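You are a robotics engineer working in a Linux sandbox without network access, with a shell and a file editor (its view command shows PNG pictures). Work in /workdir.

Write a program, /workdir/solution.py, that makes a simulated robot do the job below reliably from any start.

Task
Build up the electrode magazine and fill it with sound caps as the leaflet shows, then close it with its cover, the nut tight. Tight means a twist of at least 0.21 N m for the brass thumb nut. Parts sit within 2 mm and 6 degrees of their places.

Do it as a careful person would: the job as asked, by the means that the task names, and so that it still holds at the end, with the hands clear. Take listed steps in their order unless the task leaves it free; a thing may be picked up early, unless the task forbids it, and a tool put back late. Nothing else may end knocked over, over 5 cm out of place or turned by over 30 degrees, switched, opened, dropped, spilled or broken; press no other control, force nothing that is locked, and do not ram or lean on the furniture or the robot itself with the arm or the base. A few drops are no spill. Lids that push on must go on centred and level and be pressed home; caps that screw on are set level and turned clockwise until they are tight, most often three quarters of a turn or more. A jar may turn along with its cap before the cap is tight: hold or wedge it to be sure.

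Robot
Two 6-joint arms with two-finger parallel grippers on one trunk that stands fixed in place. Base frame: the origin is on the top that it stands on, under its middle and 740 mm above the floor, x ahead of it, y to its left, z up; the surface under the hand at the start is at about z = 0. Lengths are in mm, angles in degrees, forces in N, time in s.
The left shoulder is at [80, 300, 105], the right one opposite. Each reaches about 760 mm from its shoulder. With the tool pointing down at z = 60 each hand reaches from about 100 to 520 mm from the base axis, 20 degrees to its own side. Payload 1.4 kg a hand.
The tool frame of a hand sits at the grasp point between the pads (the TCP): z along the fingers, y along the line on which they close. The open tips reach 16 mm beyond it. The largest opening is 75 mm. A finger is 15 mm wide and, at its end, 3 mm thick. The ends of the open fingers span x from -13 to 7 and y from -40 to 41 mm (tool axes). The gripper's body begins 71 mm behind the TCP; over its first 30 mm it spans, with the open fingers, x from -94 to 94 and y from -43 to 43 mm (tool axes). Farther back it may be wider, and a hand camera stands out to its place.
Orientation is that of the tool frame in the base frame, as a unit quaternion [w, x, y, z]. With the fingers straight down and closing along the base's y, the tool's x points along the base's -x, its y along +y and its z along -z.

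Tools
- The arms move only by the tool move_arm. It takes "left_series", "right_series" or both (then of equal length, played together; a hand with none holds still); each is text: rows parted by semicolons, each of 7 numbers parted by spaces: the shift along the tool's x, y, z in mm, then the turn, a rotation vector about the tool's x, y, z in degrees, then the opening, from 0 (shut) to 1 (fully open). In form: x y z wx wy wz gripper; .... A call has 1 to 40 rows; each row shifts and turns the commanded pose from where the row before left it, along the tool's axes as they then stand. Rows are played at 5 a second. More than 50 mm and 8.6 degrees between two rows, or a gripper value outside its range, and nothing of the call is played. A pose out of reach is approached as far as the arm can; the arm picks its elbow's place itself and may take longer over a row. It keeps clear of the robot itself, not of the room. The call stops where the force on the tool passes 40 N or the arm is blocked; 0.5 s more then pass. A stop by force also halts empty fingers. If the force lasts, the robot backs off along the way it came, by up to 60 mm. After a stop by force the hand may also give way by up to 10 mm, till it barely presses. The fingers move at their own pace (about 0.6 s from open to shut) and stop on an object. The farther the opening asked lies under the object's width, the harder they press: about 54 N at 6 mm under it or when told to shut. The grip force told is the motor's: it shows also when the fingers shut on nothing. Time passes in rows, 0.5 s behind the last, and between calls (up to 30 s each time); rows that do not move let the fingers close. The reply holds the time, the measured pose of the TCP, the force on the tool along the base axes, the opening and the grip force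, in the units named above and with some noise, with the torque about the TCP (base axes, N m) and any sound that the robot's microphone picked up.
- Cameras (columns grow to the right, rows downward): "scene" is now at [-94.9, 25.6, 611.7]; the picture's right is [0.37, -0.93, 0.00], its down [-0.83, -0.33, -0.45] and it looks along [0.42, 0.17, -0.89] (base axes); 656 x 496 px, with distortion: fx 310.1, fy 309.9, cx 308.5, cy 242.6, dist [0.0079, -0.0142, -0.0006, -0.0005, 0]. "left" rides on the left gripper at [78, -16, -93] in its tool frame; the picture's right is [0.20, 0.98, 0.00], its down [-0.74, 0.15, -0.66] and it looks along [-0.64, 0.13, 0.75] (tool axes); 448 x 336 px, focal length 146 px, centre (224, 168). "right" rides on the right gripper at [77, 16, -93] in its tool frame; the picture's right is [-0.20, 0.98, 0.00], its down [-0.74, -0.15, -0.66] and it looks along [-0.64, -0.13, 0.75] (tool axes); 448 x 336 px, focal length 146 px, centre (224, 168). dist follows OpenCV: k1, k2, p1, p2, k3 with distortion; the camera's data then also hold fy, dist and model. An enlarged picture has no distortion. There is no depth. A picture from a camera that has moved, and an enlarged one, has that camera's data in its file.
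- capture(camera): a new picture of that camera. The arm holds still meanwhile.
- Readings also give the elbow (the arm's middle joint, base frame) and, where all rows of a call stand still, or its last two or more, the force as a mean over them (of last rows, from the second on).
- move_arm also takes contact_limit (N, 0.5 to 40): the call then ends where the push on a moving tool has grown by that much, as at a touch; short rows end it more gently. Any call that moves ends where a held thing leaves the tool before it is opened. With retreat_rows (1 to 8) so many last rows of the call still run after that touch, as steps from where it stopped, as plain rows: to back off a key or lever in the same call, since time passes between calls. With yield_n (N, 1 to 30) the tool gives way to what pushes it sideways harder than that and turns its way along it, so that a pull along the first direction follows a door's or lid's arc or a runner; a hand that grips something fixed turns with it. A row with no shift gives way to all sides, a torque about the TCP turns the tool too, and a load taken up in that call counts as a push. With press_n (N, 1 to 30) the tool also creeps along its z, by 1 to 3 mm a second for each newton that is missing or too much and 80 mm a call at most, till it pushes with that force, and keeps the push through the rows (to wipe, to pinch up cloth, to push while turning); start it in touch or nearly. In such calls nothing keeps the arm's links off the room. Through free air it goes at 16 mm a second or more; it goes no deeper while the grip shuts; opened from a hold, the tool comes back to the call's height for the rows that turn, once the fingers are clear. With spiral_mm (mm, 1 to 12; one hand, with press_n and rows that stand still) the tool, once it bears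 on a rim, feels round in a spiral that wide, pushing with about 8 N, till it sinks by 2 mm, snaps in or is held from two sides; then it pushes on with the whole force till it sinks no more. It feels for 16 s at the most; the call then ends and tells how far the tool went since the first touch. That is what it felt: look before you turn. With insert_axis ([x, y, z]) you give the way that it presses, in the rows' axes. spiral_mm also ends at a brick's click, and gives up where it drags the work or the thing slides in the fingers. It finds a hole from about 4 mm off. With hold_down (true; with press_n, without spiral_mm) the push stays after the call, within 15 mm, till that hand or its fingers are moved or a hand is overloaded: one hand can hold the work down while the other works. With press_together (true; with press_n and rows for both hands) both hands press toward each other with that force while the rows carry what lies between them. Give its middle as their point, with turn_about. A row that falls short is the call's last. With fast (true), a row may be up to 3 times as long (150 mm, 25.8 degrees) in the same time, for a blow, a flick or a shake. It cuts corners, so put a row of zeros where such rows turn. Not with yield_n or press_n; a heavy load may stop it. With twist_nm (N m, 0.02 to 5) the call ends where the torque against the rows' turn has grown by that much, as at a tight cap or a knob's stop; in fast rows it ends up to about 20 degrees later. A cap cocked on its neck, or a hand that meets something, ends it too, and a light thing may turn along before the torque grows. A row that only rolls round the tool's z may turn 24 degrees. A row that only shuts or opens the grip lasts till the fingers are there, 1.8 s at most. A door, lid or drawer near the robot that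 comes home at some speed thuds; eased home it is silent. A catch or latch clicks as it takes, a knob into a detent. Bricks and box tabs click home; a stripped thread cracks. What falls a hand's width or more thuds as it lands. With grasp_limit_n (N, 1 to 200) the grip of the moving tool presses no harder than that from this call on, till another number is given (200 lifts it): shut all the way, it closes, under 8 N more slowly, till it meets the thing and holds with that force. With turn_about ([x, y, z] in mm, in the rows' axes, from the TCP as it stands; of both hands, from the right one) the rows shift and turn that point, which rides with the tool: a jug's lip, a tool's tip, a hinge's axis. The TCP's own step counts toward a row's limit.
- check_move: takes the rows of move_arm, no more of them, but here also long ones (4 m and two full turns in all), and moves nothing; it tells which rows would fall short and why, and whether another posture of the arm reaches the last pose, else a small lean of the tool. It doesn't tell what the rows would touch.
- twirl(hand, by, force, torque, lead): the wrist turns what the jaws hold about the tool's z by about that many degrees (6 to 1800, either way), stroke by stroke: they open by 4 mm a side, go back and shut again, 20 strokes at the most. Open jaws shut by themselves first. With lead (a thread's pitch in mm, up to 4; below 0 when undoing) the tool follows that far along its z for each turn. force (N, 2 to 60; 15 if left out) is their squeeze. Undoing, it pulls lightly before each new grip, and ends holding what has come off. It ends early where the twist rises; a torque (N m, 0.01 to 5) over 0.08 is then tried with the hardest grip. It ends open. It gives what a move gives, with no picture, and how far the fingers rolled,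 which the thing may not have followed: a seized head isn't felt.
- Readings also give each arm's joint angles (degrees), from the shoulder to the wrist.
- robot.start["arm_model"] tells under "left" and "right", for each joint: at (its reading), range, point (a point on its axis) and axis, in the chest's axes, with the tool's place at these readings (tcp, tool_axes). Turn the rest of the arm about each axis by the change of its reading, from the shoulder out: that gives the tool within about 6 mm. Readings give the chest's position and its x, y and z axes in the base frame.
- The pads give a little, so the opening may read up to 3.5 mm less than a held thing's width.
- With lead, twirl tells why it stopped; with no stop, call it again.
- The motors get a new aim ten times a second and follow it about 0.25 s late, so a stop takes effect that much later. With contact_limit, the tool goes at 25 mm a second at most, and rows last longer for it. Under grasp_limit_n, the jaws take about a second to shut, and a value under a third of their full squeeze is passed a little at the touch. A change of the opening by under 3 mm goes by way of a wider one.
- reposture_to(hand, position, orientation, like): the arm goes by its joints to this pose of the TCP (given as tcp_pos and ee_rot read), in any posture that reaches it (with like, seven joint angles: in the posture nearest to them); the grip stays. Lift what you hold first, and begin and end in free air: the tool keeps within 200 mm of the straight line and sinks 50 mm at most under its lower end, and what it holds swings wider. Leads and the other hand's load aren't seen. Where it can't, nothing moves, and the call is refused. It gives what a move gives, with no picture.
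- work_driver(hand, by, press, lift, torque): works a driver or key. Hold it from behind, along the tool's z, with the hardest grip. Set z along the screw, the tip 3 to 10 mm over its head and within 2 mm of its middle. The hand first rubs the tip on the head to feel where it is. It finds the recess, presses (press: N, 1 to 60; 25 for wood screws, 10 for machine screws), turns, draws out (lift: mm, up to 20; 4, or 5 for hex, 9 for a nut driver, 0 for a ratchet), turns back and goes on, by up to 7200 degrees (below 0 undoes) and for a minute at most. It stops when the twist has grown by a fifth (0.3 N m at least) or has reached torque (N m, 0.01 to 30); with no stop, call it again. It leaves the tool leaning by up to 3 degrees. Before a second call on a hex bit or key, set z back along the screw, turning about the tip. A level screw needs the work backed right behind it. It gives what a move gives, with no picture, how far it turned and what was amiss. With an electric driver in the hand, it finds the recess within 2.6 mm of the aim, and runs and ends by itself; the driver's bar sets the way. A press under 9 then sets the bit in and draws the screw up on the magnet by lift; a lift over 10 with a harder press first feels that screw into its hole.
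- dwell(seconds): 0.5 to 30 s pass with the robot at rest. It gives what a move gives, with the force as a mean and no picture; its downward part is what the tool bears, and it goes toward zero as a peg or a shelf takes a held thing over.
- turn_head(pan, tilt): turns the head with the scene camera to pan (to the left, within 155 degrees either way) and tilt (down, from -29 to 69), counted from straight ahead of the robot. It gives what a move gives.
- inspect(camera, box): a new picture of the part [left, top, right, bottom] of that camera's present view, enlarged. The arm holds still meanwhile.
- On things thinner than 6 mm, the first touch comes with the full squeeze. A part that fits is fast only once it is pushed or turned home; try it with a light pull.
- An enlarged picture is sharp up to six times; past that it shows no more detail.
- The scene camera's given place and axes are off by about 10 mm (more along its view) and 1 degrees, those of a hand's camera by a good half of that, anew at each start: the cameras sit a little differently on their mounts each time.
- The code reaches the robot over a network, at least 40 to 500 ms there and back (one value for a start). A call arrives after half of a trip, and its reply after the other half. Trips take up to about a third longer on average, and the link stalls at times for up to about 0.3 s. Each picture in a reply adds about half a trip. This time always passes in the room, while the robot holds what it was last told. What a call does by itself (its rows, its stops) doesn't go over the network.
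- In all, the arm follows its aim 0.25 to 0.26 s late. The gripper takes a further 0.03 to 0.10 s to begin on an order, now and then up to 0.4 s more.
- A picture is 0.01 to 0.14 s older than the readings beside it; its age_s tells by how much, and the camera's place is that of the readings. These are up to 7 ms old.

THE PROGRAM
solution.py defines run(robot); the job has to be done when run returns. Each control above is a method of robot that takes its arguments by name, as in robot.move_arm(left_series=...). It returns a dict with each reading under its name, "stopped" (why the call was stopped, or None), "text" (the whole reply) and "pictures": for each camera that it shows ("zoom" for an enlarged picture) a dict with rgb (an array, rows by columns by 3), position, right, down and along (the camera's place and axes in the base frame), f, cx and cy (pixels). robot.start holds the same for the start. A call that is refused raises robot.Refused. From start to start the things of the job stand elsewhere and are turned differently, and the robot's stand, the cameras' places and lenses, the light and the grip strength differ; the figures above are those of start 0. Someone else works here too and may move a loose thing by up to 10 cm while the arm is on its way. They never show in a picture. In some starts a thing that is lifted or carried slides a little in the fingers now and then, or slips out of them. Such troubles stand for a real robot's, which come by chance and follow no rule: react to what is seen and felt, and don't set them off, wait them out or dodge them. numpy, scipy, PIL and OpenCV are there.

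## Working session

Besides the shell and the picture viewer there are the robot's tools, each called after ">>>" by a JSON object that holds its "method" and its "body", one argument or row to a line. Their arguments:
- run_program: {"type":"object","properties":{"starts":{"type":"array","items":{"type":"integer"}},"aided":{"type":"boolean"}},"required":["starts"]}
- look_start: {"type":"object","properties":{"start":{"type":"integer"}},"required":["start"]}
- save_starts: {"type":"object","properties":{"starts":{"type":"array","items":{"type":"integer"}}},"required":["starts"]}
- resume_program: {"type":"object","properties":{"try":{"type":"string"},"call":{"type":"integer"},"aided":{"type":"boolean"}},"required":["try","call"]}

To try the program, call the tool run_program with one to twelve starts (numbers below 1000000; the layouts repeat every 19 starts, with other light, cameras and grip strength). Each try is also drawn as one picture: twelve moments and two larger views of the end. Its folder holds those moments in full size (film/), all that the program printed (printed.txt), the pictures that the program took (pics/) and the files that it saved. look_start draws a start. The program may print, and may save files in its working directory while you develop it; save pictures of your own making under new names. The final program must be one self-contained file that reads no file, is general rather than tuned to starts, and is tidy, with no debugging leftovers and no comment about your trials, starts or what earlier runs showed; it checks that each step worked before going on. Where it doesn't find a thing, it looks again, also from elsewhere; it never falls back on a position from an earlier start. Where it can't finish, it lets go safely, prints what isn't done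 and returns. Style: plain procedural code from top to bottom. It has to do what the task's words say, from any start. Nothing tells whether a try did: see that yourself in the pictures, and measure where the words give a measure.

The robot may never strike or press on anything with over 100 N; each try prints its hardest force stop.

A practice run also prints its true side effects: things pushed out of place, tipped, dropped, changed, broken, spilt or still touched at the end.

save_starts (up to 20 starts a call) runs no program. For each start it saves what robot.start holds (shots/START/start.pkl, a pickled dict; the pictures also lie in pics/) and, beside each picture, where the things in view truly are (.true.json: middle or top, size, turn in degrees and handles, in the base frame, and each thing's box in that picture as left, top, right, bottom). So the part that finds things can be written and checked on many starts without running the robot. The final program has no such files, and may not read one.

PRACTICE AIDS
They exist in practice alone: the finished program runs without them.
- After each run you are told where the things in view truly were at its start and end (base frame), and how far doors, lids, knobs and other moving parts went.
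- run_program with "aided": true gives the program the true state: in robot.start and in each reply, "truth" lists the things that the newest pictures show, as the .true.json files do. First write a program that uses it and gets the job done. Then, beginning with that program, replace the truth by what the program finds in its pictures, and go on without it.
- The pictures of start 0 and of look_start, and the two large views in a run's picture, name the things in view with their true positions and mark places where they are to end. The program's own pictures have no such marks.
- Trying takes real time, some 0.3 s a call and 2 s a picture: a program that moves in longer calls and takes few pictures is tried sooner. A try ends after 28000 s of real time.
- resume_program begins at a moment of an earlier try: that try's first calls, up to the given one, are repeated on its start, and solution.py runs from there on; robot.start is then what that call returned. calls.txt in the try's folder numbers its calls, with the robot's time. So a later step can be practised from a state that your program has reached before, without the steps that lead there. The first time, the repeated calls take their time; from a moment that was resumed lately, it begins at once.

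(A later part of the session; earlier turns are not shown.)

```bash
cd /workdir; d=$(ls -d runs/* | tail -1); echo $d; cat $d/printed.txt | cut -c1-400; ls $d/pics | head -20; ls $d/pics | wc -l
```

```text
runs/004_start1
time_s: 1.7
left_tcp_pos: [400.2, 291.6, 112.7]
left_ee_rot: [0.002, -0.004, 1.0, -0.01]
left_contact_force: [-0.5, 1.1, 0.6]
left_torque: [0.0, 0.0, -0.03]
left_opening: 75.0
left_gripper_force: 0.0
left_joint angles: [0.7, 24.8, 0.0, 77.0, 77.9, 88.8, 1.2]
left_elbow: [191.1, 298.0, 345.1]
right_tcp_pos: [297.1, -200.1, 129.9]
right_ee_rot: [-0.019, -0.011, 1.0, 0.007]
right_contact_force: [5.5, 0.7, 2.1]
right_torque: [0.06, 0.13, 0.07]
right_opening: 75.0
right_gripper_force: 0.0
right_joint angles: [19.0, 7.4, 0.0, 96.0, 78.4, 88.6, 17.7]
right_elbow: [111.0, -281.9, 367.0]
right joints allow a turn about the tool's z of: [100.0, -140.0]
chest position: [-0.1, 0.0, 104.9]
chest axes: [[1.0, 0.0, 0.0], [0.0, 1.0, 0.0], [0.0, 0.0, 1.0]]
head pan, tilt: [-7.7, 54.8]
dict_keys(['stopped', 'text', 'time_s', 'left_tcp_pos', 'left_ee_rot', 'left_contact_force', 'left_torque', 'left_opening', 'left_gripper_force', 'left_joint angles', 'left_elbow', 'right_tcp_pos', 'right_ee_rot', 'right_contact_force', 'right_torque', 'right_opening', 'right_gripper_force', 'right_joint angles', 'right_elbow', "right joints allow a turn about the tool's z of", 'chest position', '
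first t 1.7 err [-2.9 -0.1 -0.1] [0.8  2.18 1.26] F [5.5, 0.7, 2.1] [19.0, 7.4, 0.0, 96.0, 78.4, 88.6, 17.7] [] None wall 1.1
zero t 2.8 err [-2.6  1.2 -1.5] [0.69 1.95 0.46] F [5.0, 1.1, 2.0] [19.1, 7.4, 0.0, 96.3, 78.0, 88.7, 18.6] [] None wall 1.9
zero t 3.8 err [-2.7  1.2 -1.5] [0.69 1.95 0.46] F [5.0, 1.1, 1.9] [19.1, 7.4, 0.0, 96.4, 78.0, 88.7, 18.6] [] None wall 2.6
dwell t 5.7 err [-2.8  1.2 -1.6] [0.69 1.95 0.46] F [5.9, 0.5, 2.0] [19.1, 7.3, 0.0, 96.4, 78.0, 88.7, 18.6] [] None wall 3.8
time_s: 5.7
left_tcp_pos: [400.2, 291.7, 112.7]
left_ee_rot: [0.002, -0.004, 1.0, -0.01]
left_contact_force: [0.4, -0.7, 0.5]
left_mean force: [0.02, -0.25, -0.13]
left_torque: [-0.05, -0.03, 0.0]
left_opening: 75.0
left_gripper_force: 0.2
left_joint angles: [0.7, 24.8, 0.0, 77.0, 77.9, 88.8, 1.2]
left_elbow: [191.1, 298.0, 345.1]
right_tcp_pos: [297.2, -198.8, 128.4]
right_ee_rot: [-0.017, -0.004, 1.0, 0.006]
right_contact_force: [5.9, 0.5, 2.0]
right_mean force: [5.68, 1.14, 2.25]
right_torque: [0.06, 0.15, 0.07]
right_opening: 75.0
right_gripper_force: 0.0
right_joint angles: [19.1, 7.3, 0.0, 96.4, 78.0, 88.7, 18.6]
right_elbow: [111.0, -281.9, 367.0]
chest position: [-0.1, 0.0, 104.9]
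chest axes: [[1.0, 0.0, 0.0], [0.0, 1.0, 0.0], [0.0, 0.0, 1.0]]
head pan, tilt: [-7.7, 54.8]
[1, 0, 0] t 6.8 err [-3.7  1.1 -1.7] [0.69 1.95 0.46] F [4.1, -0.3, 1.6] [19.1, 7.3, 0.0, 96.4, 78.0, 88.7, 18.6] [] None wall 5.2
[1, 0, 0] t 7.8 err [-4.7  0.9 -1.8] [0.69 1.95 0.34] F [3.1, 1.2, 1.9] [19.0, 7.3, 0.0, 96.4, 77.9, 88.7, 18.6] [] None wall 6.0
[1, 0, 0] t 8.9 err [-5.6  0.8 -1.9] [0.69 1.95 0.34] F [-0.5, -0.1, -1.4] [19.0, 7.4, 0.0, 96.5, 77.9, 88.7, 18.6] [] None wall 6.7
[1, 0, 0] t 9.9 err [-6.5  0.3 -1.8] [0.69 1.95 0.34] F [-0.4, -0.4, -0.8] [19.0, 7.4, 0.0, 96.5, 77.9, 88.7, 18.6] [] None wall 7.5
[1, 0, 0] t 11.0 err [-7.5  0.1 -1.7] [0.69 1.95 0.34] F [-2.1, -2.0, -0.6] [18.9, 7.4, 0.0, 96.4, 77.9, 88.7, 18.6] [] None wall 8.3
[-1, 0, 0] t 12.1 err [-6.4  0.1 -1.6] [0.69 1.95 0.34] F [-2.2, -1.0, -2.1] [18.9, 7.4, 0.0, 96.4, 77.9, 88.7, 18.6] [] None wall 9.8
[-1, 0, 0] t 13.1 err [-5.4  0.3 -1.5] [0.69 1.95 0.34] F [-0.5, 0.1, -0.3] [19.0, 7.4, 0.0, 96.4, 77.9, 88.7, 18.6] [] None wall 10.4
[-1, 0, 0] t 14.2 err [-4.5  0.8 -1.4] [0.69 1.95 0.46] F [1.6, 0.2, 0.1] [19.1, 7.3, 0.0, 96.4, 77.9, 88.7, 18.6] [] None wall 11.1
[-1, 0, 0] t 15.3 err [-3.4  1.2 -1.6] [0.69 1.95 0.46] F [1.6, -0.1, 1.3] [19.1, 7.3, 0.0, 96.4, 77.9, 88.7, 18.6] [] None wall 11.9
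[-1, 0, 0] t 16.3 err [-2.4  1.3 -1.5] [0.69 1.95 0.46] F [3.1, 0.2, 1.4] [19.1, 7.3, 0.0, 96.4, 77.9, 88.7, 18.6] [] None wall 12.8
[-1, 0, 0] t 17.4 err [-1.6  1.3 -1.4] [0.69 1.95 0.46] F [4.7, 1.2, 0.8] [19.1, 7.3, 0.0, 96.4, 77.9, 88.7, 18.7] [] None wall 14.4
[0, 1, 0] t 18.4 err [-1.7  0.7 -1.3] [0.69 1.95 0.34] F [5.1, -0.3, 2.1] [19.2, 7.3, 0.0, 96.4, 77.9, 88.7, 18.8] [] None wall 15.2
[0, 1, 0] t 19.5 err [-2.   0.4 -1.2] [0.69 1.95 0.34] F [2.8, 0.7, 1.2] [19.3, 7.3, 0.0, 96.4, 77.9, 88.7, 19.0] [] None wall 16.0
[0, 1, 0] t 20.6 err [-2.3  0.2 -1.6] [0.69 1.95 0.34] F [3.8, -0.1, 1.7] [19.5, 7.3, 0.0, 96.4, 77.9, 88.7, 19.2] [] None wall 16.8
[0, 1, 0] t 21.6 err [-2.4 -0.3 -1.4] [0.69 1.95 0.34] F [3.4, 0.1, 0.8] [19.6, 7.3, 0.0, 96.4, 77.9, 88.7, 19.3] [] None wall 17.5
[0, 1, 0] t 22.7 err [-3.  -0.5 -1.4] [0.69 1.95 0.34] F [3.4, -0.8, 0.6] [19.8, 7.3, 0.0, 96.4, 77.9, 88.7, 19.5] [] None wall 18.9
[0, -1, 0] t 23.8 err [-3.1  0.7 -1.4] [0.69 1.95 0.34] F [3.4, 0.0, 0.5] [19.9, 7.3, 0.0, 96.4, 77.9, 88.7, 19.6] [] None wall 19.7
[0, -1, 0] t 24.8 err [-3.   1.5 -1.4] [0.69 1.95 0.23] F [2.8, 0.3, 1.4] [19.8, 7.3, 0.0, 96.4, 77.9, 88.7, 19.6] [] None wall 20.4
[0, -1, 0] t 25.9 err [-2.8  2.  -1.3] [0.69 1.95 0.23] F [3.2, 0.9, 1.2] [19.7, 7.2, 0.0, 96.4, 77.9, 88.7, 19.5] [] None wall 21.0
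[0, -1, 0] t 26.9 err [-2.8  2.9 -1.2] [0.69 1.95 0.11] F [4.0, 0.4, 1.2] [19.6, 7.2, 0.0, 96.4, 77.9, 88.8, 19.5] [] None wall 21.8
[0, -1, 0] t 28.0 err [-2.4  3.3 -1.4] [0.57 1.95 0.  ] F [4.1, 2.9, 1.0] [19.5, 7.2, 0.0, 96.4, 77.9, 88.8, 19.5] [] None wall 23.3
[0, -1, 0] t 29.0 err [-2.3  4.1 -1.3] [0.57 1.95 0.  ] F [3.9, 2.9, 1.5] [19.5, 7.2, 0.0, 96.4, 77.9, 88.8, 19.5] [] None wall 24.1
[0, 0, -1] t 30.1 err [-2.2  4.  -0.4] [0.69 1.83 0.  ] F [4.6, 2.7, 2.1] [19.4, 7.2, 0.0, 96.5, 77.9, 88.8, 19.5] [] None wall 24.8
[0, 0, -1] t 31.2 err [-2.9  3.8  0. ] [0.57 1.95 0.  ] F [6.5, 3.3, 3.5] [19.4, 7.2, 0.0, 96.7, 77.8, 88.8, 19.5] [] None wall 25.6
[0, 0, -1] t 32.3 err [-2.6  3.8  0.5] [0.57 1.95 0.  ] F [5.3, 2.8, 2.9] [19.4, 7.1, 0.0, 96.8, 77.6, 88.8, 19.4] [] None wall 26.5
[0, 0, -1] t 33.4 err [-2.7  3.7  0. ] [0.57 1.95 0.  ] F [6.2, 1.8, 3.3] [19.4, 7.1, 0.0, 97.1, 77.3, 88.8, 19.5] [] None wall 28.0
[0, 0, 1] t 34.5 err [-2.7  3.6 -1.1] [0.57 1.95 0.  ] F [4.3, 2.1, 2.1] [19.4, 7.1, 0.0, 97.1, 77.3, 88.8, 19.5] [] None wall 28.8
[0, 0, 1] t 35.5 err [-2.8  3.5 -2. ] [ 0.57  1.95 -0.11] F [3.4, 1.1, 2.9] [19.4, 7.1, 0.0, 97.2, 77.3, 88.8, 19.5] [] None wall 29.6
[0, 0, 1] t 36.6 err [-2.9  3.4 -3. ] [ 0.57  1.95 -0.11] F [4.2, 1.9, 0.7] [19.4, 7.1, 0.0, 97.2, 77.3, 88.8, 19.5] [] None wall 30.2
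[0, 0, 1] t 37.6 err [-3.   3.3 -3.9] [ 0.57  1.95 -0.11] F [2.7, 1.9, 0.0] [19.4, 7.1, 0.0, 97.1, 77.4, 88.8, 19.5] [] None wall 30.9
[0, 0, 1] t 38.7 err [-3.   3.3 -4.8] [ 0.57  1.95 -0.11] F [1.9, 2.3, 0.5] [19.4, 7.1, 0.0, 97.1, 77.4, 88.8, 19.5] [] None wall 32.2
{'stopped': None, 'text': 'right hand would fall short: row 1, 2 (row 1: joint 4 at its end (1 is at the shoulder); short by 270.0 mm and 0.0 degrees; no clear posture reaches the last pose from here)', 'right hand would fall short': 'row 1, 2 (row 1: joint 4 at its end (1 is at the shoulder); short by 270.0 mm and 0.0 degrees; no clear posture reaches the last pose from here)', 'truth': [{'name':
taken dict_keys(['stopped', 'text', 'taken', 'truth', 'pictures'])
2.00 times; it has an f, cx and cy of its own
time_s: 41.7
left_tcp_pos: [400.2, 291.8, 112.7]
left_ee_rot: [0.002, -0.005, 1.0, -0.01]
left_contact_force: [-0.3, 0.5, 0.6]
left_torque: [-0.01, -0.04, -0.01]
left_opening: 75.0
left_gripper_force: 0.0
left_joint angles: [0.6, 24.8, 0.0, 77.0, 77.9, 88.8, 1.2]
left_elbow: [190.9, 299.0, 344.8]
right_tcp_pos: [296.0, -197.8, 126.3]
right_ee_rot: [-0.017, 0.001, 1.0, 0.005]
right_contact_force: [3.2, 1.1, 0.0]
right_torque: [0.1, 0.05, -0.04]
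right_opening: 75.0
right_gripper_force: 0.0
right_joint angles: [19.4, 7.1, 0.0, 97.1, 77.4, 88.8, 19.5]
right_elbow: [109.9, -283.1, 367.0]
chest position: [-0.1, 0.0, 104.9]
chest axes: [[1.0, 0.0, 0.0], [0.0, 1.0, 0.0], [0.0, 0.0, 1.0]]
head pan, tilt: [-30.0, 55.1] dict_keys(['stopped', 'text', 'time_s', 'left_tcp_pos', 'left_ee_rot', 'left_contact_force', 'left_torque', 'left_opening', 'left_gripper_force', 'left_joint angles', 'left_elbow', 'right_tcp_pos', 'right_ee_rot', 'right_contact_force', 'right_torque', 'right_opening', 'right_gripper_force', 'right_joint angles', 'right_elbow', 'chest position', 'chest axes', 'head pa
000_left.json
000_left.png
000_right.json
000_right.png
000_scene.json
000_scene.png
044_right.json
044_right.png
045_zoom.json
045_zoom.png
10
```

```bash
cd /workdir; cat > t1.py <<'EOF'
import pickle,numpy as np
from scipy.spatial.transform import Rotation as Rot
from PIL import Image
np.set_printoptions(precision=3,suppress=True,linewidth=200)
ims=[]
for i in range(19):
    s=pickle.load(open(f'shots/{i}/start.pkl','rb'))
    out=[]
    for h in ('left','right'):
        q=s[h+'_ee_rot'];R=Rot.from_quat([q[1],q[2],q[3],q[0]]).as_matrix();p=np.array(s[h+'_tcp_pos'])
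        c=s['pictures'][h]
        out+= [R.T@(c['position']-p),R.T@c['right'],R.T@c['along']]
    if i<6: print(i,*out)
    if i<6: ims.append(np.hstack([s['pictures']['left']['rgb'],s['pictures']['right']['rgb']]))
Image.fromarray(np.vstack([np.hstack(ims[0:2]),np.hstack(ims[2:4]),np.hstack(ims[4:6])])).save('pics/a.png')
for i in range(3):
    s=pickle.load(open(f'shots/{i}/start.pkl','rb'))
    for h in ('left','right'):
        m=s['arm_model'][h]
        # bring to zero configuration
        P=np.array(m['point']);A=np.array(m['axis']);q=np.array(m['at']);t=np.array(m['tcp']);R=np.array(m['tool_axes']).T
        for j in range(6,-1,-1):
            if j==2: continue
            Q=Rot.from_rotvec(-np.radians(q[j]-(90 if j==5 else 0))*A[j]/np.linalg.norm(A[j])).as_matrix()
            for k in range(j+1,7): P[k]=P[j]+Q@(P[k]-P[j]);A[k]=Q@A[k]
            t=P[j]+Q@(t-P[j]);R=Q@R
        print(i,h,P.round(1).tolist(),A.round(3).tolist(),t,R.round(3).tolist())
EOF
python3 t1.py
```

```text
0 [ 76.941 -15.61  -93.562] [ 0.202  0.979 -0.   ] [-0.643  0.133  0.754] [ 76.49   15.806 -93.581] [-0.203  0.979  0.001] [-0.642 -0.134  0.755]
1 [ 77.782 -16.301 -93.997] [0.204 0.979 0.001] [-0.643  0.134  0.754] [ 78.402  16.447 -93.841] [-0.202  0.979 -0.   ] [-0.643 -0.133  0.754]
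2 [ 77.552 -16.642 -93.76 ] [ 0.202  0.979 -0.002] [-0.643  0.134  0.754] [ 78.258  16.466 -93.877] [-0.203  0.979 -0.002] [-0.643 -0.132  0.755]
3 [ 77.405 -15.174 -93.782] [ 0.203  0.979 -0.   ] [-0.642  0.133  0.755] [ 76.03   16.604 -93.693] [-0.204  0.979  0.002] [-0.641 -0.135  0.755]
4 [ 77.668 -15.451 -93.927] [0.202 0.979 0.002] [-0.642  0.131  0.755] [ 77.667  17.468 -93.726] [-0.203  0.979  0.001] [-0.644 -0.134  0.753]
5 [ 77.102 -15.54  -93.914] [0.202 0.979 0.001] [-0.643  0.132  0.754] [ 76.309  15.599 -93.897] [-0.2   0.98 -0.  ] [-0.643 -0.131  0.754]
0 left [[60.0, 300.0, -40.9], [80.0, 299.9, 0.0], [80.0, 299.9, 0.0], [80.0, 300.0, 264.1], [20.0, 300.0, 509.1], [-19.5, 300.1, 583.1], [20.1, 300.0, 618.4]] [[0.0, 0.0, -1.0], [-0.0, 1.0, 0.0], [0.0, 0.0, 0.0], [-0.0, 1.0, 0.0], [-0.0, 1.0, 0.0], [-1.0, -0.0, 0.0], [-0.0, 0.0, -1.0]] [ 64.06  299.968 749.39 ] [[1.0, 0.0, 0.0], [0.0, 1.0, -0.0], [-0.0, 0.0, 1.0]]
0 right [[60.0, -300.0, -40.9], [80.0, -300.0, 0.0], [80.0, -300.0, 0.0], [80.0, -300.0, 264.0], [20.0, -300.0, 509.0], [-19.5, -300.0, 583.1], [19.9, -300.0, 618.3]] [[0.0, 0.0, 1.0], [0.0, 1.0, 0.0], [0.0, 0.0, 0.0], [0.0, 1.0, -0.0], [0.0, 1.0, 0.0], [1.0, -0.0, -0.0], [0.0, -0.0, 1.0]] [  63.953 -300.062  749.288] [[1.0, 0.0, 0.0], [-0.0, 1.0, -0.0], [-0.0, 0.0, 1.0]]
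1 left [[60.0, 300.0, -40.9], [80.0, 300.0, 0.0], [80.0, 300.0, 0.0], [80.0, 300.0, 264.0], [20.0, 300.0, 508.9], [-19.5, 300.0, 583.0], [19.9, 300.0, 618.2]] [[0.0, 0.0, -1.0], [0.0, 1.0, 0.0], [0.0, 0.0, 0.0], [0.0, 1.0, -0.0], [0.0, 1.0, -0.0], [-1.0, 0.0, -0.0], [0.0, -0.0, -1.0]] [ 63.977 299.965 749.32 ] [[1.0, 0.0, -0.0], [-0.0, 1.0, 0.0], [0.0, 0.0, 1.0]]
1 right [[60.0, -300.0, -40.9], [80.0, -300.0, 0.0], [80.0, -300.0, 0.0], [80.0, -300.0, 264.1], [20.1, -299.9, 509.1], [-19.4, -300.0, 583.0], [20.1, -300.0, 618.4]] [[0.0, 0.0, 1.0], [-0.0, 1.0, 0.0], [0.0, 0.0, 0.0], [-0.0, 1.0, -0.0], [-0.0, 1.0, -0.0], [1.0, 0.0, -0.0], [0.0, 0.0, 1.0]] [  64.125 -300.     749.332] [[1.0, -0.0, 0.0], [0.0, 1.0, 0.0], [-0.0, -0.0, 1.0]]
2 left [[60.0, 300.0, -40.9], [80.0, 299.9, 0.0], [80.0, 299.9, 0.0], [80.0, 300.0, 264.1], [19.9, 300.0, 509.1], [-19.5, 300.0, 583.2], [19.9, 300.0, 618.4]] [[0.0, 0.0, -1.0], [0.0, 1.0, 0.0], [0.0, 0.0, 0.0], [0.0, 1.0, 0.0], [0.0, 1.0, 0.0], [-1.0, 0.0, -0.0], [0.0, 0.0, -1.0]] [ 63.98  300.02  749.403] [[1.0, 0.0, -0.0], [-0.0, 1.0, -0.0], [0.0, 0.0, 1.0]]
2 right [[60.0, -300.0, -40.9], [80.0, -300.0, 0.0], [80.0, -300.0, 0.0], [80.0, -300.0, 264.1], [20.0, -300.0, 509.1], [-19.5, -300.0, 583.1], [20.0, -300.0, 618.4]] [[0.0, 0.0, 1.0], [0.0, 1.0, 0.0], [0.0, 0.0, 0.0], [0.0, 1.0, 0.0], [0.0, 1.0, 0.0], [1.0, -0.0, 0.0], [0.0, 0.0, 1.0]] [  64.015 -299.891  749.403] [[1.0, 0.0, 0.0], [-0.0, 1.0, 0.0], [-0.0, -0.0, 1.0]]
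```

View /workdir/pics/a.png

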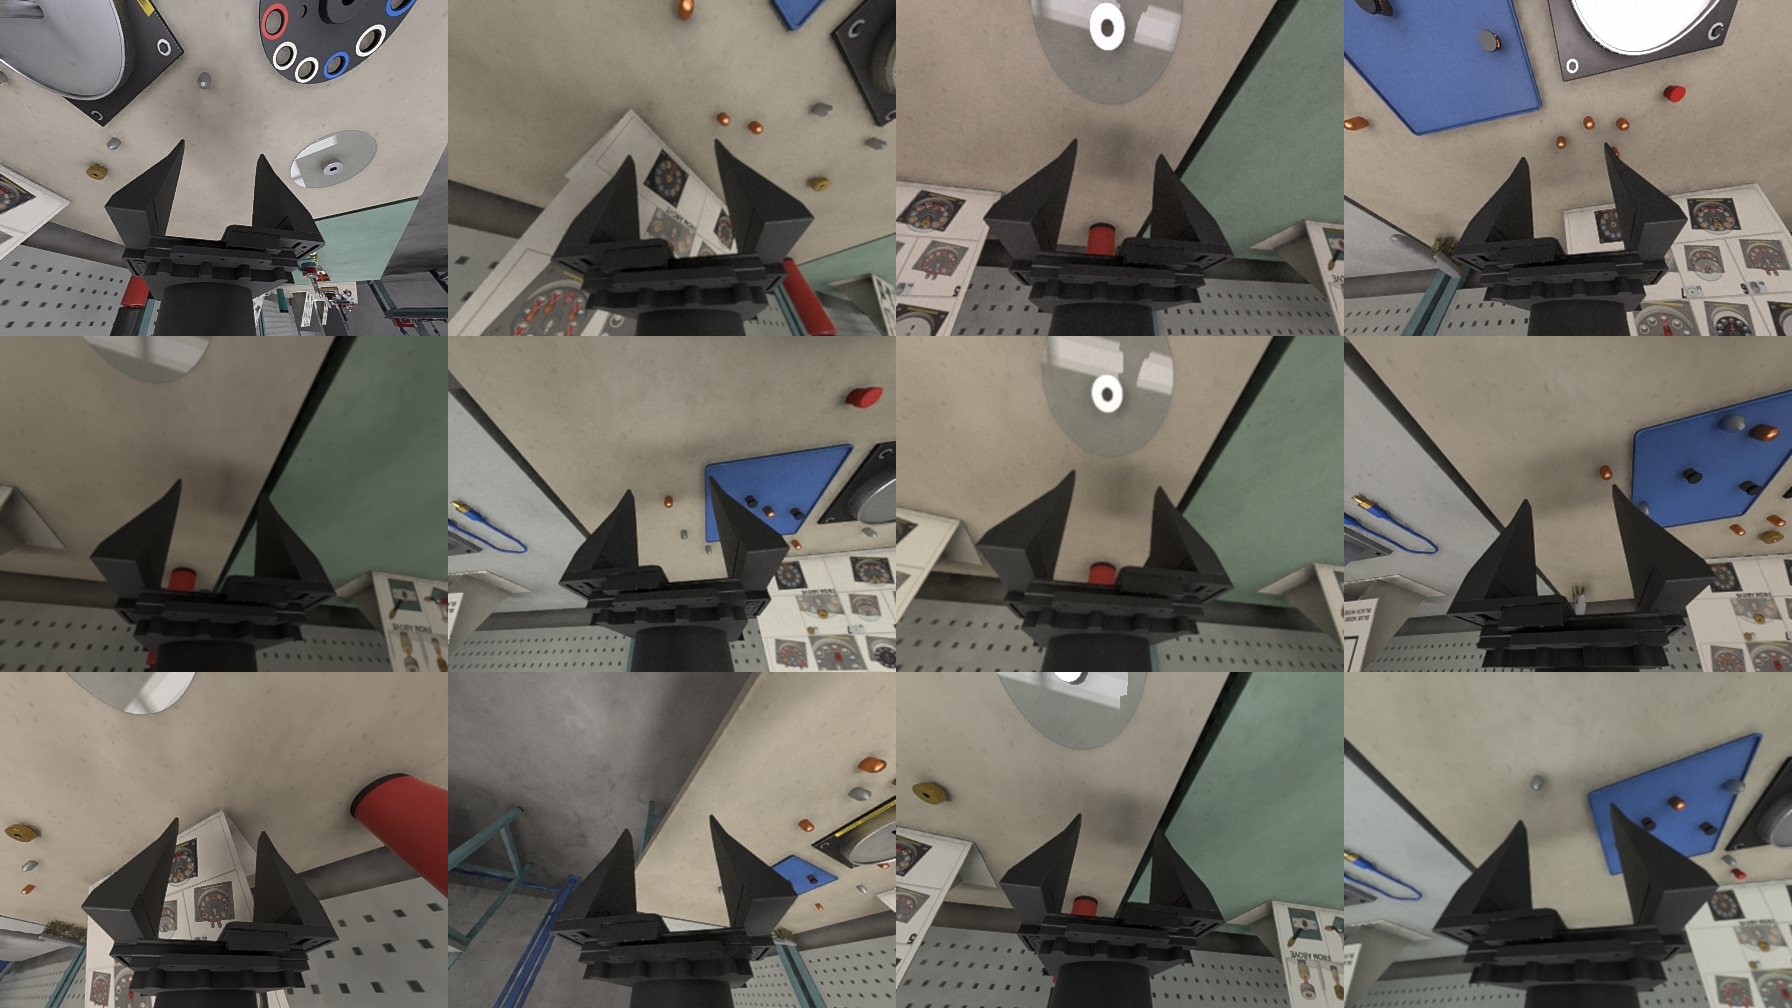

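```bash
mkdir -p /workdir/dev; cd /workdir; cat > dev/kin.py <<'EOF'
import numpy as np, time, pickle
from scipy.spatial.transform import Rotation as Rot
np.set_printoptions(precision=2,suppress=True,linewidth=200)
SIDE={'left':1.,'right':-1.}
def rx(a):
    c,s=np.cos(a),np.sin(a);return np.array([[1,0,0],[0,c,-s],[0,s,c]])
def ry(a):
    c,s=np.cos(a),np.sin(a);return np.array([[c,0,s],[0,1,0],[-s,0,c]])
def rz(a):
    c,s=np.cos(a),np.sin(a);return np.array([[c,-s,0],[s,c,0],[0,0,1]])
LINKS=[(0,0,0),(20,0,0),(0,0,264),(-60,0,245),(0,0,74),(0,0,35.3)]
ROTS=[rz,ry,ry,ry,rx,rz]
AX=[2,1,1,1,0,2]
def chain(h,q):
    p=np.array([60,300*SIDE[h],105.]);R=np.eye(3);P=[];A=[];Rs=[]
    for l,f,k,a in zip(LINKS,ROTS,AX,q):
        p=p+R@np.array(l,float);P.append(p);A.append(R[:,k]);R=R@f(a);Rs.append(R)
    return p+R@np.array([44,0,131.]),R,np.array(P),np.array(A),Rs
def fk(h,q): return chain(h,q)[:2]
def limits(h):
    return np.radians([[-173,148] if h=='left' else [-148,173],[-88,118],[2,175],[-88,88],[-88,88],[-118,118]])
def ik(h,p,R):
    w=p-R@np.array([44,0,166.3])-np.array([60,300*SIDE[h],105.])
    q1=np.arctan2(w[1],w[0]);M=rz(-q1)@R
    phi=np.arctan2(M[0,2],M[2,2])%(2*np.pi);q5=-np.arcsin(M[1,2]);q6=np.arctan2(M[1,0],M[1,1])
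    x=np.hypot(w[0],w[1])-20-74*np.sin(phi);z=w[2]-74*np.cos(phi)
    a,b=264,np.hypot(60,245);c=(x*x+z*z-a*a-b*b)/(2*a*b)
    if abs(c)>1: return None
    e=np.arccos(c);q2=np.arctan2(x,z)-np.arctan2(b*np.sin(e),a+b*np.cos(e));q3=e+np.arctan2(60,245)
    return np.array([q1,q2,q3,phi-q2-q3,q5,q6])
def ok(h,q,m=0):
    L=limits(h);return q is not None and np.all(q>L[:,0]+np.radians(m)) and np.all(q<L[:,1]-np.radians(m))
def joints(r,h):
    a=np.radians(np.array(r[h+'_joint angles'])[[0,1,3,4,5,6]]);a[4]-=np.pi/2
    if h=='left': a[[0,4,5]]*=-1
    return a
def pose(r,h):
    q=r[h+'_ee_rot']
    return np.array(r[h+'_tcp_pos'],float),Rot.from_quat([q[1],q[2],q[3],q[0]]).as_matrix()
def quat(R):
    q=Rot.from_matrix(R).as_quat();return [float(q[3]),float(q[0]),float(q[1]),float(q[2])]
DOWN=np.diag([-1.,1,-1])
def orient(yaw,tilt=0,roll=0):
    return rz(np.radians(yaw))@ry(-np.radians(tilt))@rx(np.radians(roll))@DOWN
def row(p0,R0,p1,R1,g):
    return ' '.join('%.4f'%v for v in [*(R0.T@(p1-p0)),*np.degrees(Rot.from_matrix(R0.T@R1).as_rotvec()),g])
def jrows(h,q0,q1,g,step=35):
    for n in range(1,200):
        P=[fk(h,q0+(q1-q0)*k/n) for k in range(n+1)]
        if all(np.linalg.norm(a[0]-b[0])<step and np.degrees(Rot.from_matrix(a[1].T@b[1]).magnitude())<8.3 for a,b in zip(P,P[1:])): break
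    return [row(*a,*b,g) for a,b in zip(P,P[1:])]
def project(c,X):
    d=np.asarray(X,float)-c['position'];z=d@c['along']
    return np.stack([c['cx']+c['f']*(d@c['right'])/z,c['cy']+c['f']*(d@c['down'])/z],-1)
EOF
cat > dev/exp1.py <<'EOF'
def run(robot):
    log=[];rng=np.random.default_rng(1)
    T=[t for t in robot.start['truth'] if 'carrier' in t['name']][0];C=np.array(T['centre']);C[2]=8
    state={}
    def go(h,q,g=1):
        rr=jrows(h,state[h],q,g)
        for k in range(0,len(rr),40): r=robot.move_arm(**{h+'_series':';'.join(rr[k:k+40])})
        state[h]=q
        return r
    for h in ('right','left'):
        p=np.array([330,330*SIDE[h],200.]);R=orient(0)
        t0=time.time()
        r=robot.reposture_to(hand=h,position=list(p),orientation=quat(R));state[h]=ik(h,p,R)
        print('repost',r['time_s'],np.degrees(joints(r,h)-state[h]),time.time()-t0)
    for h in ('right','left'):
        home=state[h].copy();n=0
        cands=[]
        while len(cands)<(26 if h=='right' else 14):
            yaw=rng.uniform(-130,130);tilt=rng.uniform(-30,35);roll=rng.uniform(-25,25)
            R=orient(yaw,tilt,roll)
            p=C+np.array([rng.uniform(-130,130),rng.uniform(-130,130),rng.uniform(90,200)])
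            q=ik(h,p,R)
            if not ok(h,q,3): continue
            cp=p+R@np.array([77,-16*SIDE[h],-93]);al=R@np.array([-.64,.13*SIDE[h],.75]);dn=R@np.array([-.74,.15*SIDE[h],-.66]);ri=np.cross(dn,al)
            c=dict(position=cp,along=al,down=dn,right=ri,f=146.3,cx=224,cy=168)
            uv=project(c,C+72*np.array([[np.cos(a),np.sin(a),0] for a in np.arange(0,6.28,.3)]))
            if (C-cp)@al<50 or uv.min()<5 or uv[:,0].max()>443 or uv[:,1].max()>150: continue
            if np.linalg.norm((p-R@np.array([44,0,100]))[:2])<190 or np.hypot(*cp[:2])<130: continue
            cands.append(q)
        cur=home
        while cands:
            q=cands.pop(int(np.argmin([np.abs(c-cur).sum() for c in cands])));prev=cur;cur=q
            r=go(h,q);r2=robot.move_arm(**{h+'_series':'0 0 0 0 0 0 1;0 0 0 0 0 0 1'})
            full=robot.capture(camera=h)['pictures'][h]
            uv=project(full,C+95*np.array([[np.cos(a),np.sin(a),0] for a in np.arange(0,6.28,.3)]))
            box=[max(0,uv[:,0].min()-8),max(0,uv[:,1].min()-8),min(448,uv[:,0].max()+8),min(336,uv[:,1].max()+8)]
            z=robot.inspect(camera=h,box=[int(b) for b in box])['pictures']['zoom']
            log.append(dict(h=h,q=q,prev=prev,r={k:v for k,v in r.items() if k!='truth'},r2={k:v for k,v in r2.items() if k!='truth'},full=full,zoom=z))
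            pm,Rm=pose(r2,h);pf,Rf=fk(h,joints(r2,h))
            print(h,np.degrees(q).round(0),'e',np.degrees(q-joints(r,h)),np.degrees(q-joints(r2,h)),np.sign(q-prev),'fk',pf-pm,r['stopped'])
        go(h,home)
    h='right'
    robot.turn_head(pan=-15,tilt=50)
    for yaw,tilt,g in ((0,0,1),(90,0,1),(90,0,.3),(0,45,.3)):
        q=ik(h,np.array([330,-80,230.]),orient(yaw,tilt));r=go(h,q,g)
        s=robot.capture(camera='scene')['pictures']['scene']
        p,R=pose(r,h);u,v=project(s,p+R@np.array([0,0,-60]))
        robot.inspect(camera='scene',box=[int(u-85),int(v-65),int(u+85),int(v+65)])
        robot.inspect(camera=h,box=[160,115,290,212])
    pickle.dump(log,open('log.pkl','wb'))
EOF
cat dev/kin.py dev/exp1.py > solution.py
```

```text
(no output)
```

>>> {"method": "run_program", "body": {
  "starts": [1,3,5],
  "aided": true
}}

```text
start 1: the program crashed; ended at 0 s after 1 calls; force stops 0; side effects: none; picture: runs/005_start1/film.png
truly, at the start (base frame, mm): black cap carrier middle [241.0, 49.0, 13.0], turned -177.0 degrees; red end stop middle [394.0, -143.0, 11.0], turned -99.0 degrees; domed copper cap middle [117.0, -147.0, 11.0], turned 77.0 degrees; domed copper cap middle [474.0, -221.0, 11.0], turned -20.0 degrees; pointed silver cap middle [207.0, -603.0, 12.0], turned 123.0 degrees; domed copper cap middle [344.0, -595.0, 11.0], turned -139.0 degrees; pointed silver cap middle [299.0, -588.0, 12.0], turned -36.0 degrees; domed copper cap middle [436.0, -306.0, 11.0], turned -40.0 degrees; domed copper cap middle [425.0, -208.0, 11.0], turned 25.0 degrees; pointed silver cap middle [184.0, -303.0, 8.0], turned -168.0 degrees; domed copper cap middle [413.0, -258.0, 11.0], turned 64.0 degrees; clear magazine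 cover middle [317.0, 264.0, 8.0], turned 127.0 degrees; brass thumb nut middle [150.0, -258.0, 9.0], turned -6.0 degrees; burnt welding cap middle [299.0, -353.0, 14.0], turned -90.0 degrees; blue cap tray middle [275.0, -425.0, 5.0], turned -90.0 degrees; burnt welding cap middle [251.0, -449.0, 14.0], turned -90.0 degrees
truly, at the end (base frame, mm): black cap carrier middle [241.0, 49.0, 13.0], turned -177.0 degrees; red end stop middle [394.0, -143.0, 11.0], turned -99.0 degrees; domed copper cap middle [117.0, -147.0, 11.0], turned 77.0 degrees; domed copper cap middle [474.0, -221.0, 11.0], turned -20.0 degrees; pointed silver cap middle [207.0, -603.0, 12.0], turned 123.0 degrees; domed copper cap middle [344.0, -595.0, 11.0], turned -139.0 degrees; pointed silver cap middle [299.0, -588.0, 12.0], turned -36.0 degrees; domed copper cap middle [436.0, -306.0, 11.0], turned -40.0 degrees; domed copper cap middle [425.0, -208.0, 11.0], turned 25.0 degrees; pointed silver cap middle [184.0, -303.0, 8.0], turned -168.0 degrees; domed copper cap middle [413.0, -258.0, 11.0], turned 64.0 degrees; clear magazine cover middle [317.0, 264.0, 8.0], turned 127.0 degrees; brass thumb nut middle [150.0, -258.0, 9.0], turned -6.0 degrees; burnt welding cap middle [299.0, -353.0, 14.0], turned -90.0 degrees; blue cap tray middle [275.0, -425.0, 5.0], turned -90.0 degrees; burnt welding cap middle [251.0, -449.0, 14.0], turned -90.0 degrees
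Traceback (most recent call last):
  File "solution.py", line 67, in run
    r=robot.reposture_to(hand=h,position=list(p),orientation=quat(R));state[h]=ik(h,p,R)
Refused: it found no way there; nothing moved

start 3: the program crashed; ended at 0 s after 1 calls; force stops 0; side effects: none; picture: runs/005_start3/film.png
truly, at the start (base frame, mm): black cap carrier middle [228.0, 52.0, 13.0], turned -48.0 degrees; red end stop middle [118.0, -160.0, 11.0], turned 106.0 degrees; domed copper cap middle [64.0, -123.0, 11.0], turned -147.0 degrees; domed copper cap middle [412.0, -266.0, 11.0], turned 1.0 degrees; pointed silver cap middle [305.0, -526.0, 16.0], turned 3.0 degrees; domed copper cap middle [211.0, -400.0, 15.0], turned -163.0 degrees; pointed silver cap middle [191.0, -442.0, 16.0], turned -100.0 degrees; pointed silver cap middle [418.0, -188.0, 12.0], turned -141.0 degrees; domed copper cap middle [426.0, -327.0, 11.0], turned 87.0 degrees; domed copper cap middle [223.0, -586.0, 11.0], turned -2.0 degrees; pointed silver cap middle [463.0, -513.0, 12.0], turned 127.0 degrees; domed copper cap middle [165.0, -303.0, 11.0], turned 0.0 degrees; clear magazine cover middle [339.0, 268.0, 8.0], turned 160.0 degrees; brass thumb nut middle [474.0, -241.0, 9.0], turned -148.0 degrees; burnt welding cap middle [255.0, -465.0, 14.0], turned -89.0 degrees; blue cap tray middle [279.0, -441.0, 5.0], turned -89.0 degrees
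truly, at the end (base frame, mm): black cap carrier middle [228.0, 52.0, 13.0], turned -48.0 degrees; red end stop middle [118.0, -160.0, 11.0], turned 106.0 degrees; domed copper cap middle [64.0, -123.0, 11.0], turned -147.0 degrees; domed copper cap middle [412.0, -266.0, 11.0], turned 1.0 degrees; pointed silver cap middle [305.0, -526.0, 16.0], turned 3.0 degrees; domed copper cap middle [211.0, -400.0, 15.0], turned -163.0 degrees; pointed silver cap middle [191.0, -442.0, 16.0], turned -100.0 degrees; pointed silver cap middle [418.0, -188.0, 12.0], turned -141.0 degrees; domed copper cap middle [426.0, -327.0, 11.0], turned 87.0 degrees; domed copper cap middle [223.0, -586.0, 11.0], turned -2.0 degrees; pointed silver cap middle [463.0, -513.0, 12.0], turned 127.0 degrees; domed copper cap middle [165.0, -303.0, 11.0], turned 0.0 degrees; clear magazine cover middle [339.0, 268.0, 8.0], turned 160.0 degrees; brass thumb nut middle [474.0, -241.0, 9.0], turned -148.0 degrees; burnt welding cap middle [255.0, -465.0, 14.0], turned -89.0 degrees; blue cap tray middle [279.0, -441.0, 5.0], turned -89.0 degrees
Traceback (most recent call last):
  File "solution.py", line 67, in run
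    r=robot.reposture_to(hand=h,position=list(p),orientation=quat(R));state[h]=ik(h,p,R)
Refused: it found no way there; nothing moved

start 5: the program crashed; ended at 0 s after 1 calls; force stops 0; side effects: none; picture: runs/005_start5/film.png
truly, at the start (base frame, mm): black cap carrier middle [168.0, -23.0, 13.0], turned -68.0 degrees; red end stop middle [488.0, -274.0, 11.0], turned 164.0 degrees; domed copper cap middle [183.0, -209.0, 11.0], turned 11.0 degrees; pointed silver cap middle [248.0, -398.0, 16.0], turned 45.0 degrees; domed copper cap middle [326.0, -550.0, 15.0], turned -127.0 degrees; pointed silver cap middle [445.0, -434.0, 12.0], turned -175.0 degrees; pointed silver cap middle [184.0, -658.0, 12.0], turned -83.0 degrees; domed copper cap middle [483.0, -376.0, 11.0], turned 154.0 degrees; domed copper cap middle [256.0, -470.0, 15.0], turned -128.0 degrees; pointed silver cap middle [429.0, -319.0, 12.0], turned 89.0 degrees; domed copper cap middle [504.0, -133.0, 11.0], turned 85.0 degrees; clear magazine cover middle [292.0, 218.0, 8.0], turned 11.0 degrees; brass thumb nut middle [471.0, 9.0, 9.0], turned 52.0 degrees; burnt welding cap middle [284.0, -507.0, 14.0], turned -82.0 degrees; blue cap tray middle [305.0, -479.0, 5.0], turned -82.0 degrees; burnt welding cap middle [319.0, -405.0, 14.0], turned -82.0 degrees
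truly, at the end (base frame, mm): black cap carrier middle [168.0, -23.0, 13.0], turned -68.0 degrees; red end stop middle [488.0, -274.0, 11.0], turned 164.0 degrees; domed copper cap middle [183.0, -209.0, 11.0], turned 11.0 degrees; pointed silver cap middle [248.0, -398.0, 16.0], turned 45.0 degrees; domed copper cap middle [326.0, -550.0, 15.0], turned -127.0 degrees; pointed silver cap middle [445.0, -434.0, 12.0], turned -175.0 degrees; pointed silver cap middle [184.0, -658.0, 12.0], turned -83.0 degrees; domed copper cap middle [483.0, -376.0, 11.0], turned 154.0 degrees; domed copper cap middle [256.0, -470.0, 15.0], turned -128.0 degrees; pointed silver cap middle [429.0, -319.0, 12.0], turned 89.0 degrees; domed copper cap middle [504.0, -133.0, 11.0], turned 85.0 degrees; clear magazine cover middle [292.0, 218.0, 8.0], turned 11.0 degrees; brass thumb nut middle [471.0, 9.0, 9.0], turned 52.0 degrees; burnt welding cap middle [284.0, -507.0, 14.0], turned -82.0 degrees; blue cap tray middle [305.0, -479.0, 5.0], turned -82.0 degrees; burnt welding cap middle [319.0, -405.0, 14.0], turned -82.0 degrees
Traceback (most recent call last):
  File "solution.py", line 67, in run
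    r=robot.reposture_to(hand=h,position=list(p),orientation=quat(R));state[h]=ik(h,p,R)
Refused: it found no way there; nothing moved
```

```bash
cd /workdir; ls runs; d=$(ls -d runs/*start1 | tail -1); ls $d; cat $d/printed.txt | cut -c1-250
```

```text
002_start1
003_start1
004_start1
005_start1
005_start3
005_start5
film
film.png
pics
printed.txt
solution.py
Traceback (most recent call last):
  File "solution.py", line 67, in run
    r=robot.reposture_to(hand=h,position=list(p),orientation=quat(R));state[h]=ik(h,p,R)
Refused: it found no way there; nothing moved
```

```bash
cd /workdir; python3 - <<'EOF'
exec(open('dev/kin.py').read())
print(np.degrees(ik('right',np.array([330,-330,200.]),orient(0))))
for tilt in (-40,-20,0,10,20,30,45,60):
  s=''
  for z in (20,60,100,140,180,220):
    rs=[r for r in range(60,800,5) if ok('right',ik('right',np.array([60+r,-300,z]),orient(0,tilt)),1)]
    s+=f' z{z}: {min(rs) if rs else None}-{max(rs) if rs else None} |'
  print(tilt,s)
EOF
sed -i 's/330\*SIDE\[h\],200\./330*SIDE[h],140./' dev/exp1.py; cat dev/kin.py dev/exp1.py > solution.py
```

```text
[-5.46 12.09 73.86 94.05 -0.   -5.46]
-40  z20: 60-230 | z60: 60-170 | z100: None-None | z140: None-None | z180: None-None | z220: None-None |
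-20  z20: 60-350 | z60: 60-310 | z100: 60-240 | z140: None-None | z180: None-None | z220: None-None |
0  z20: 60-460 | z60: 60-440 | z100: 60-405 | z140: 95-355 | z180: None-None | z220: None-None |
10  z20: 60-505 | z60: 60-490 | z100: 60-470 | z140: 75-435 | z180: 125-380 | z220: None-None |
20  z20: 60-550 | z60: 60-535 | z100: 60-520 | z140: 60-495 | z180: 95-460 | z220: 145-410 |
30  z20: 60-595 | z60: 60-580 | z100: 60-565 | z140: 60-545 | z180: 70-515 | z220: 105-485 |
45  z20: 130-660 | z60: 105-650 | z100: 90-635 | z140: 90-615 | z180: 90-595 | z220: 90-565 |
60  z20: 260-715 | z60: 175-705 | z100: 155-695 | z140: 125-680 | z180: 125-665 | z220: 125-640 |
```

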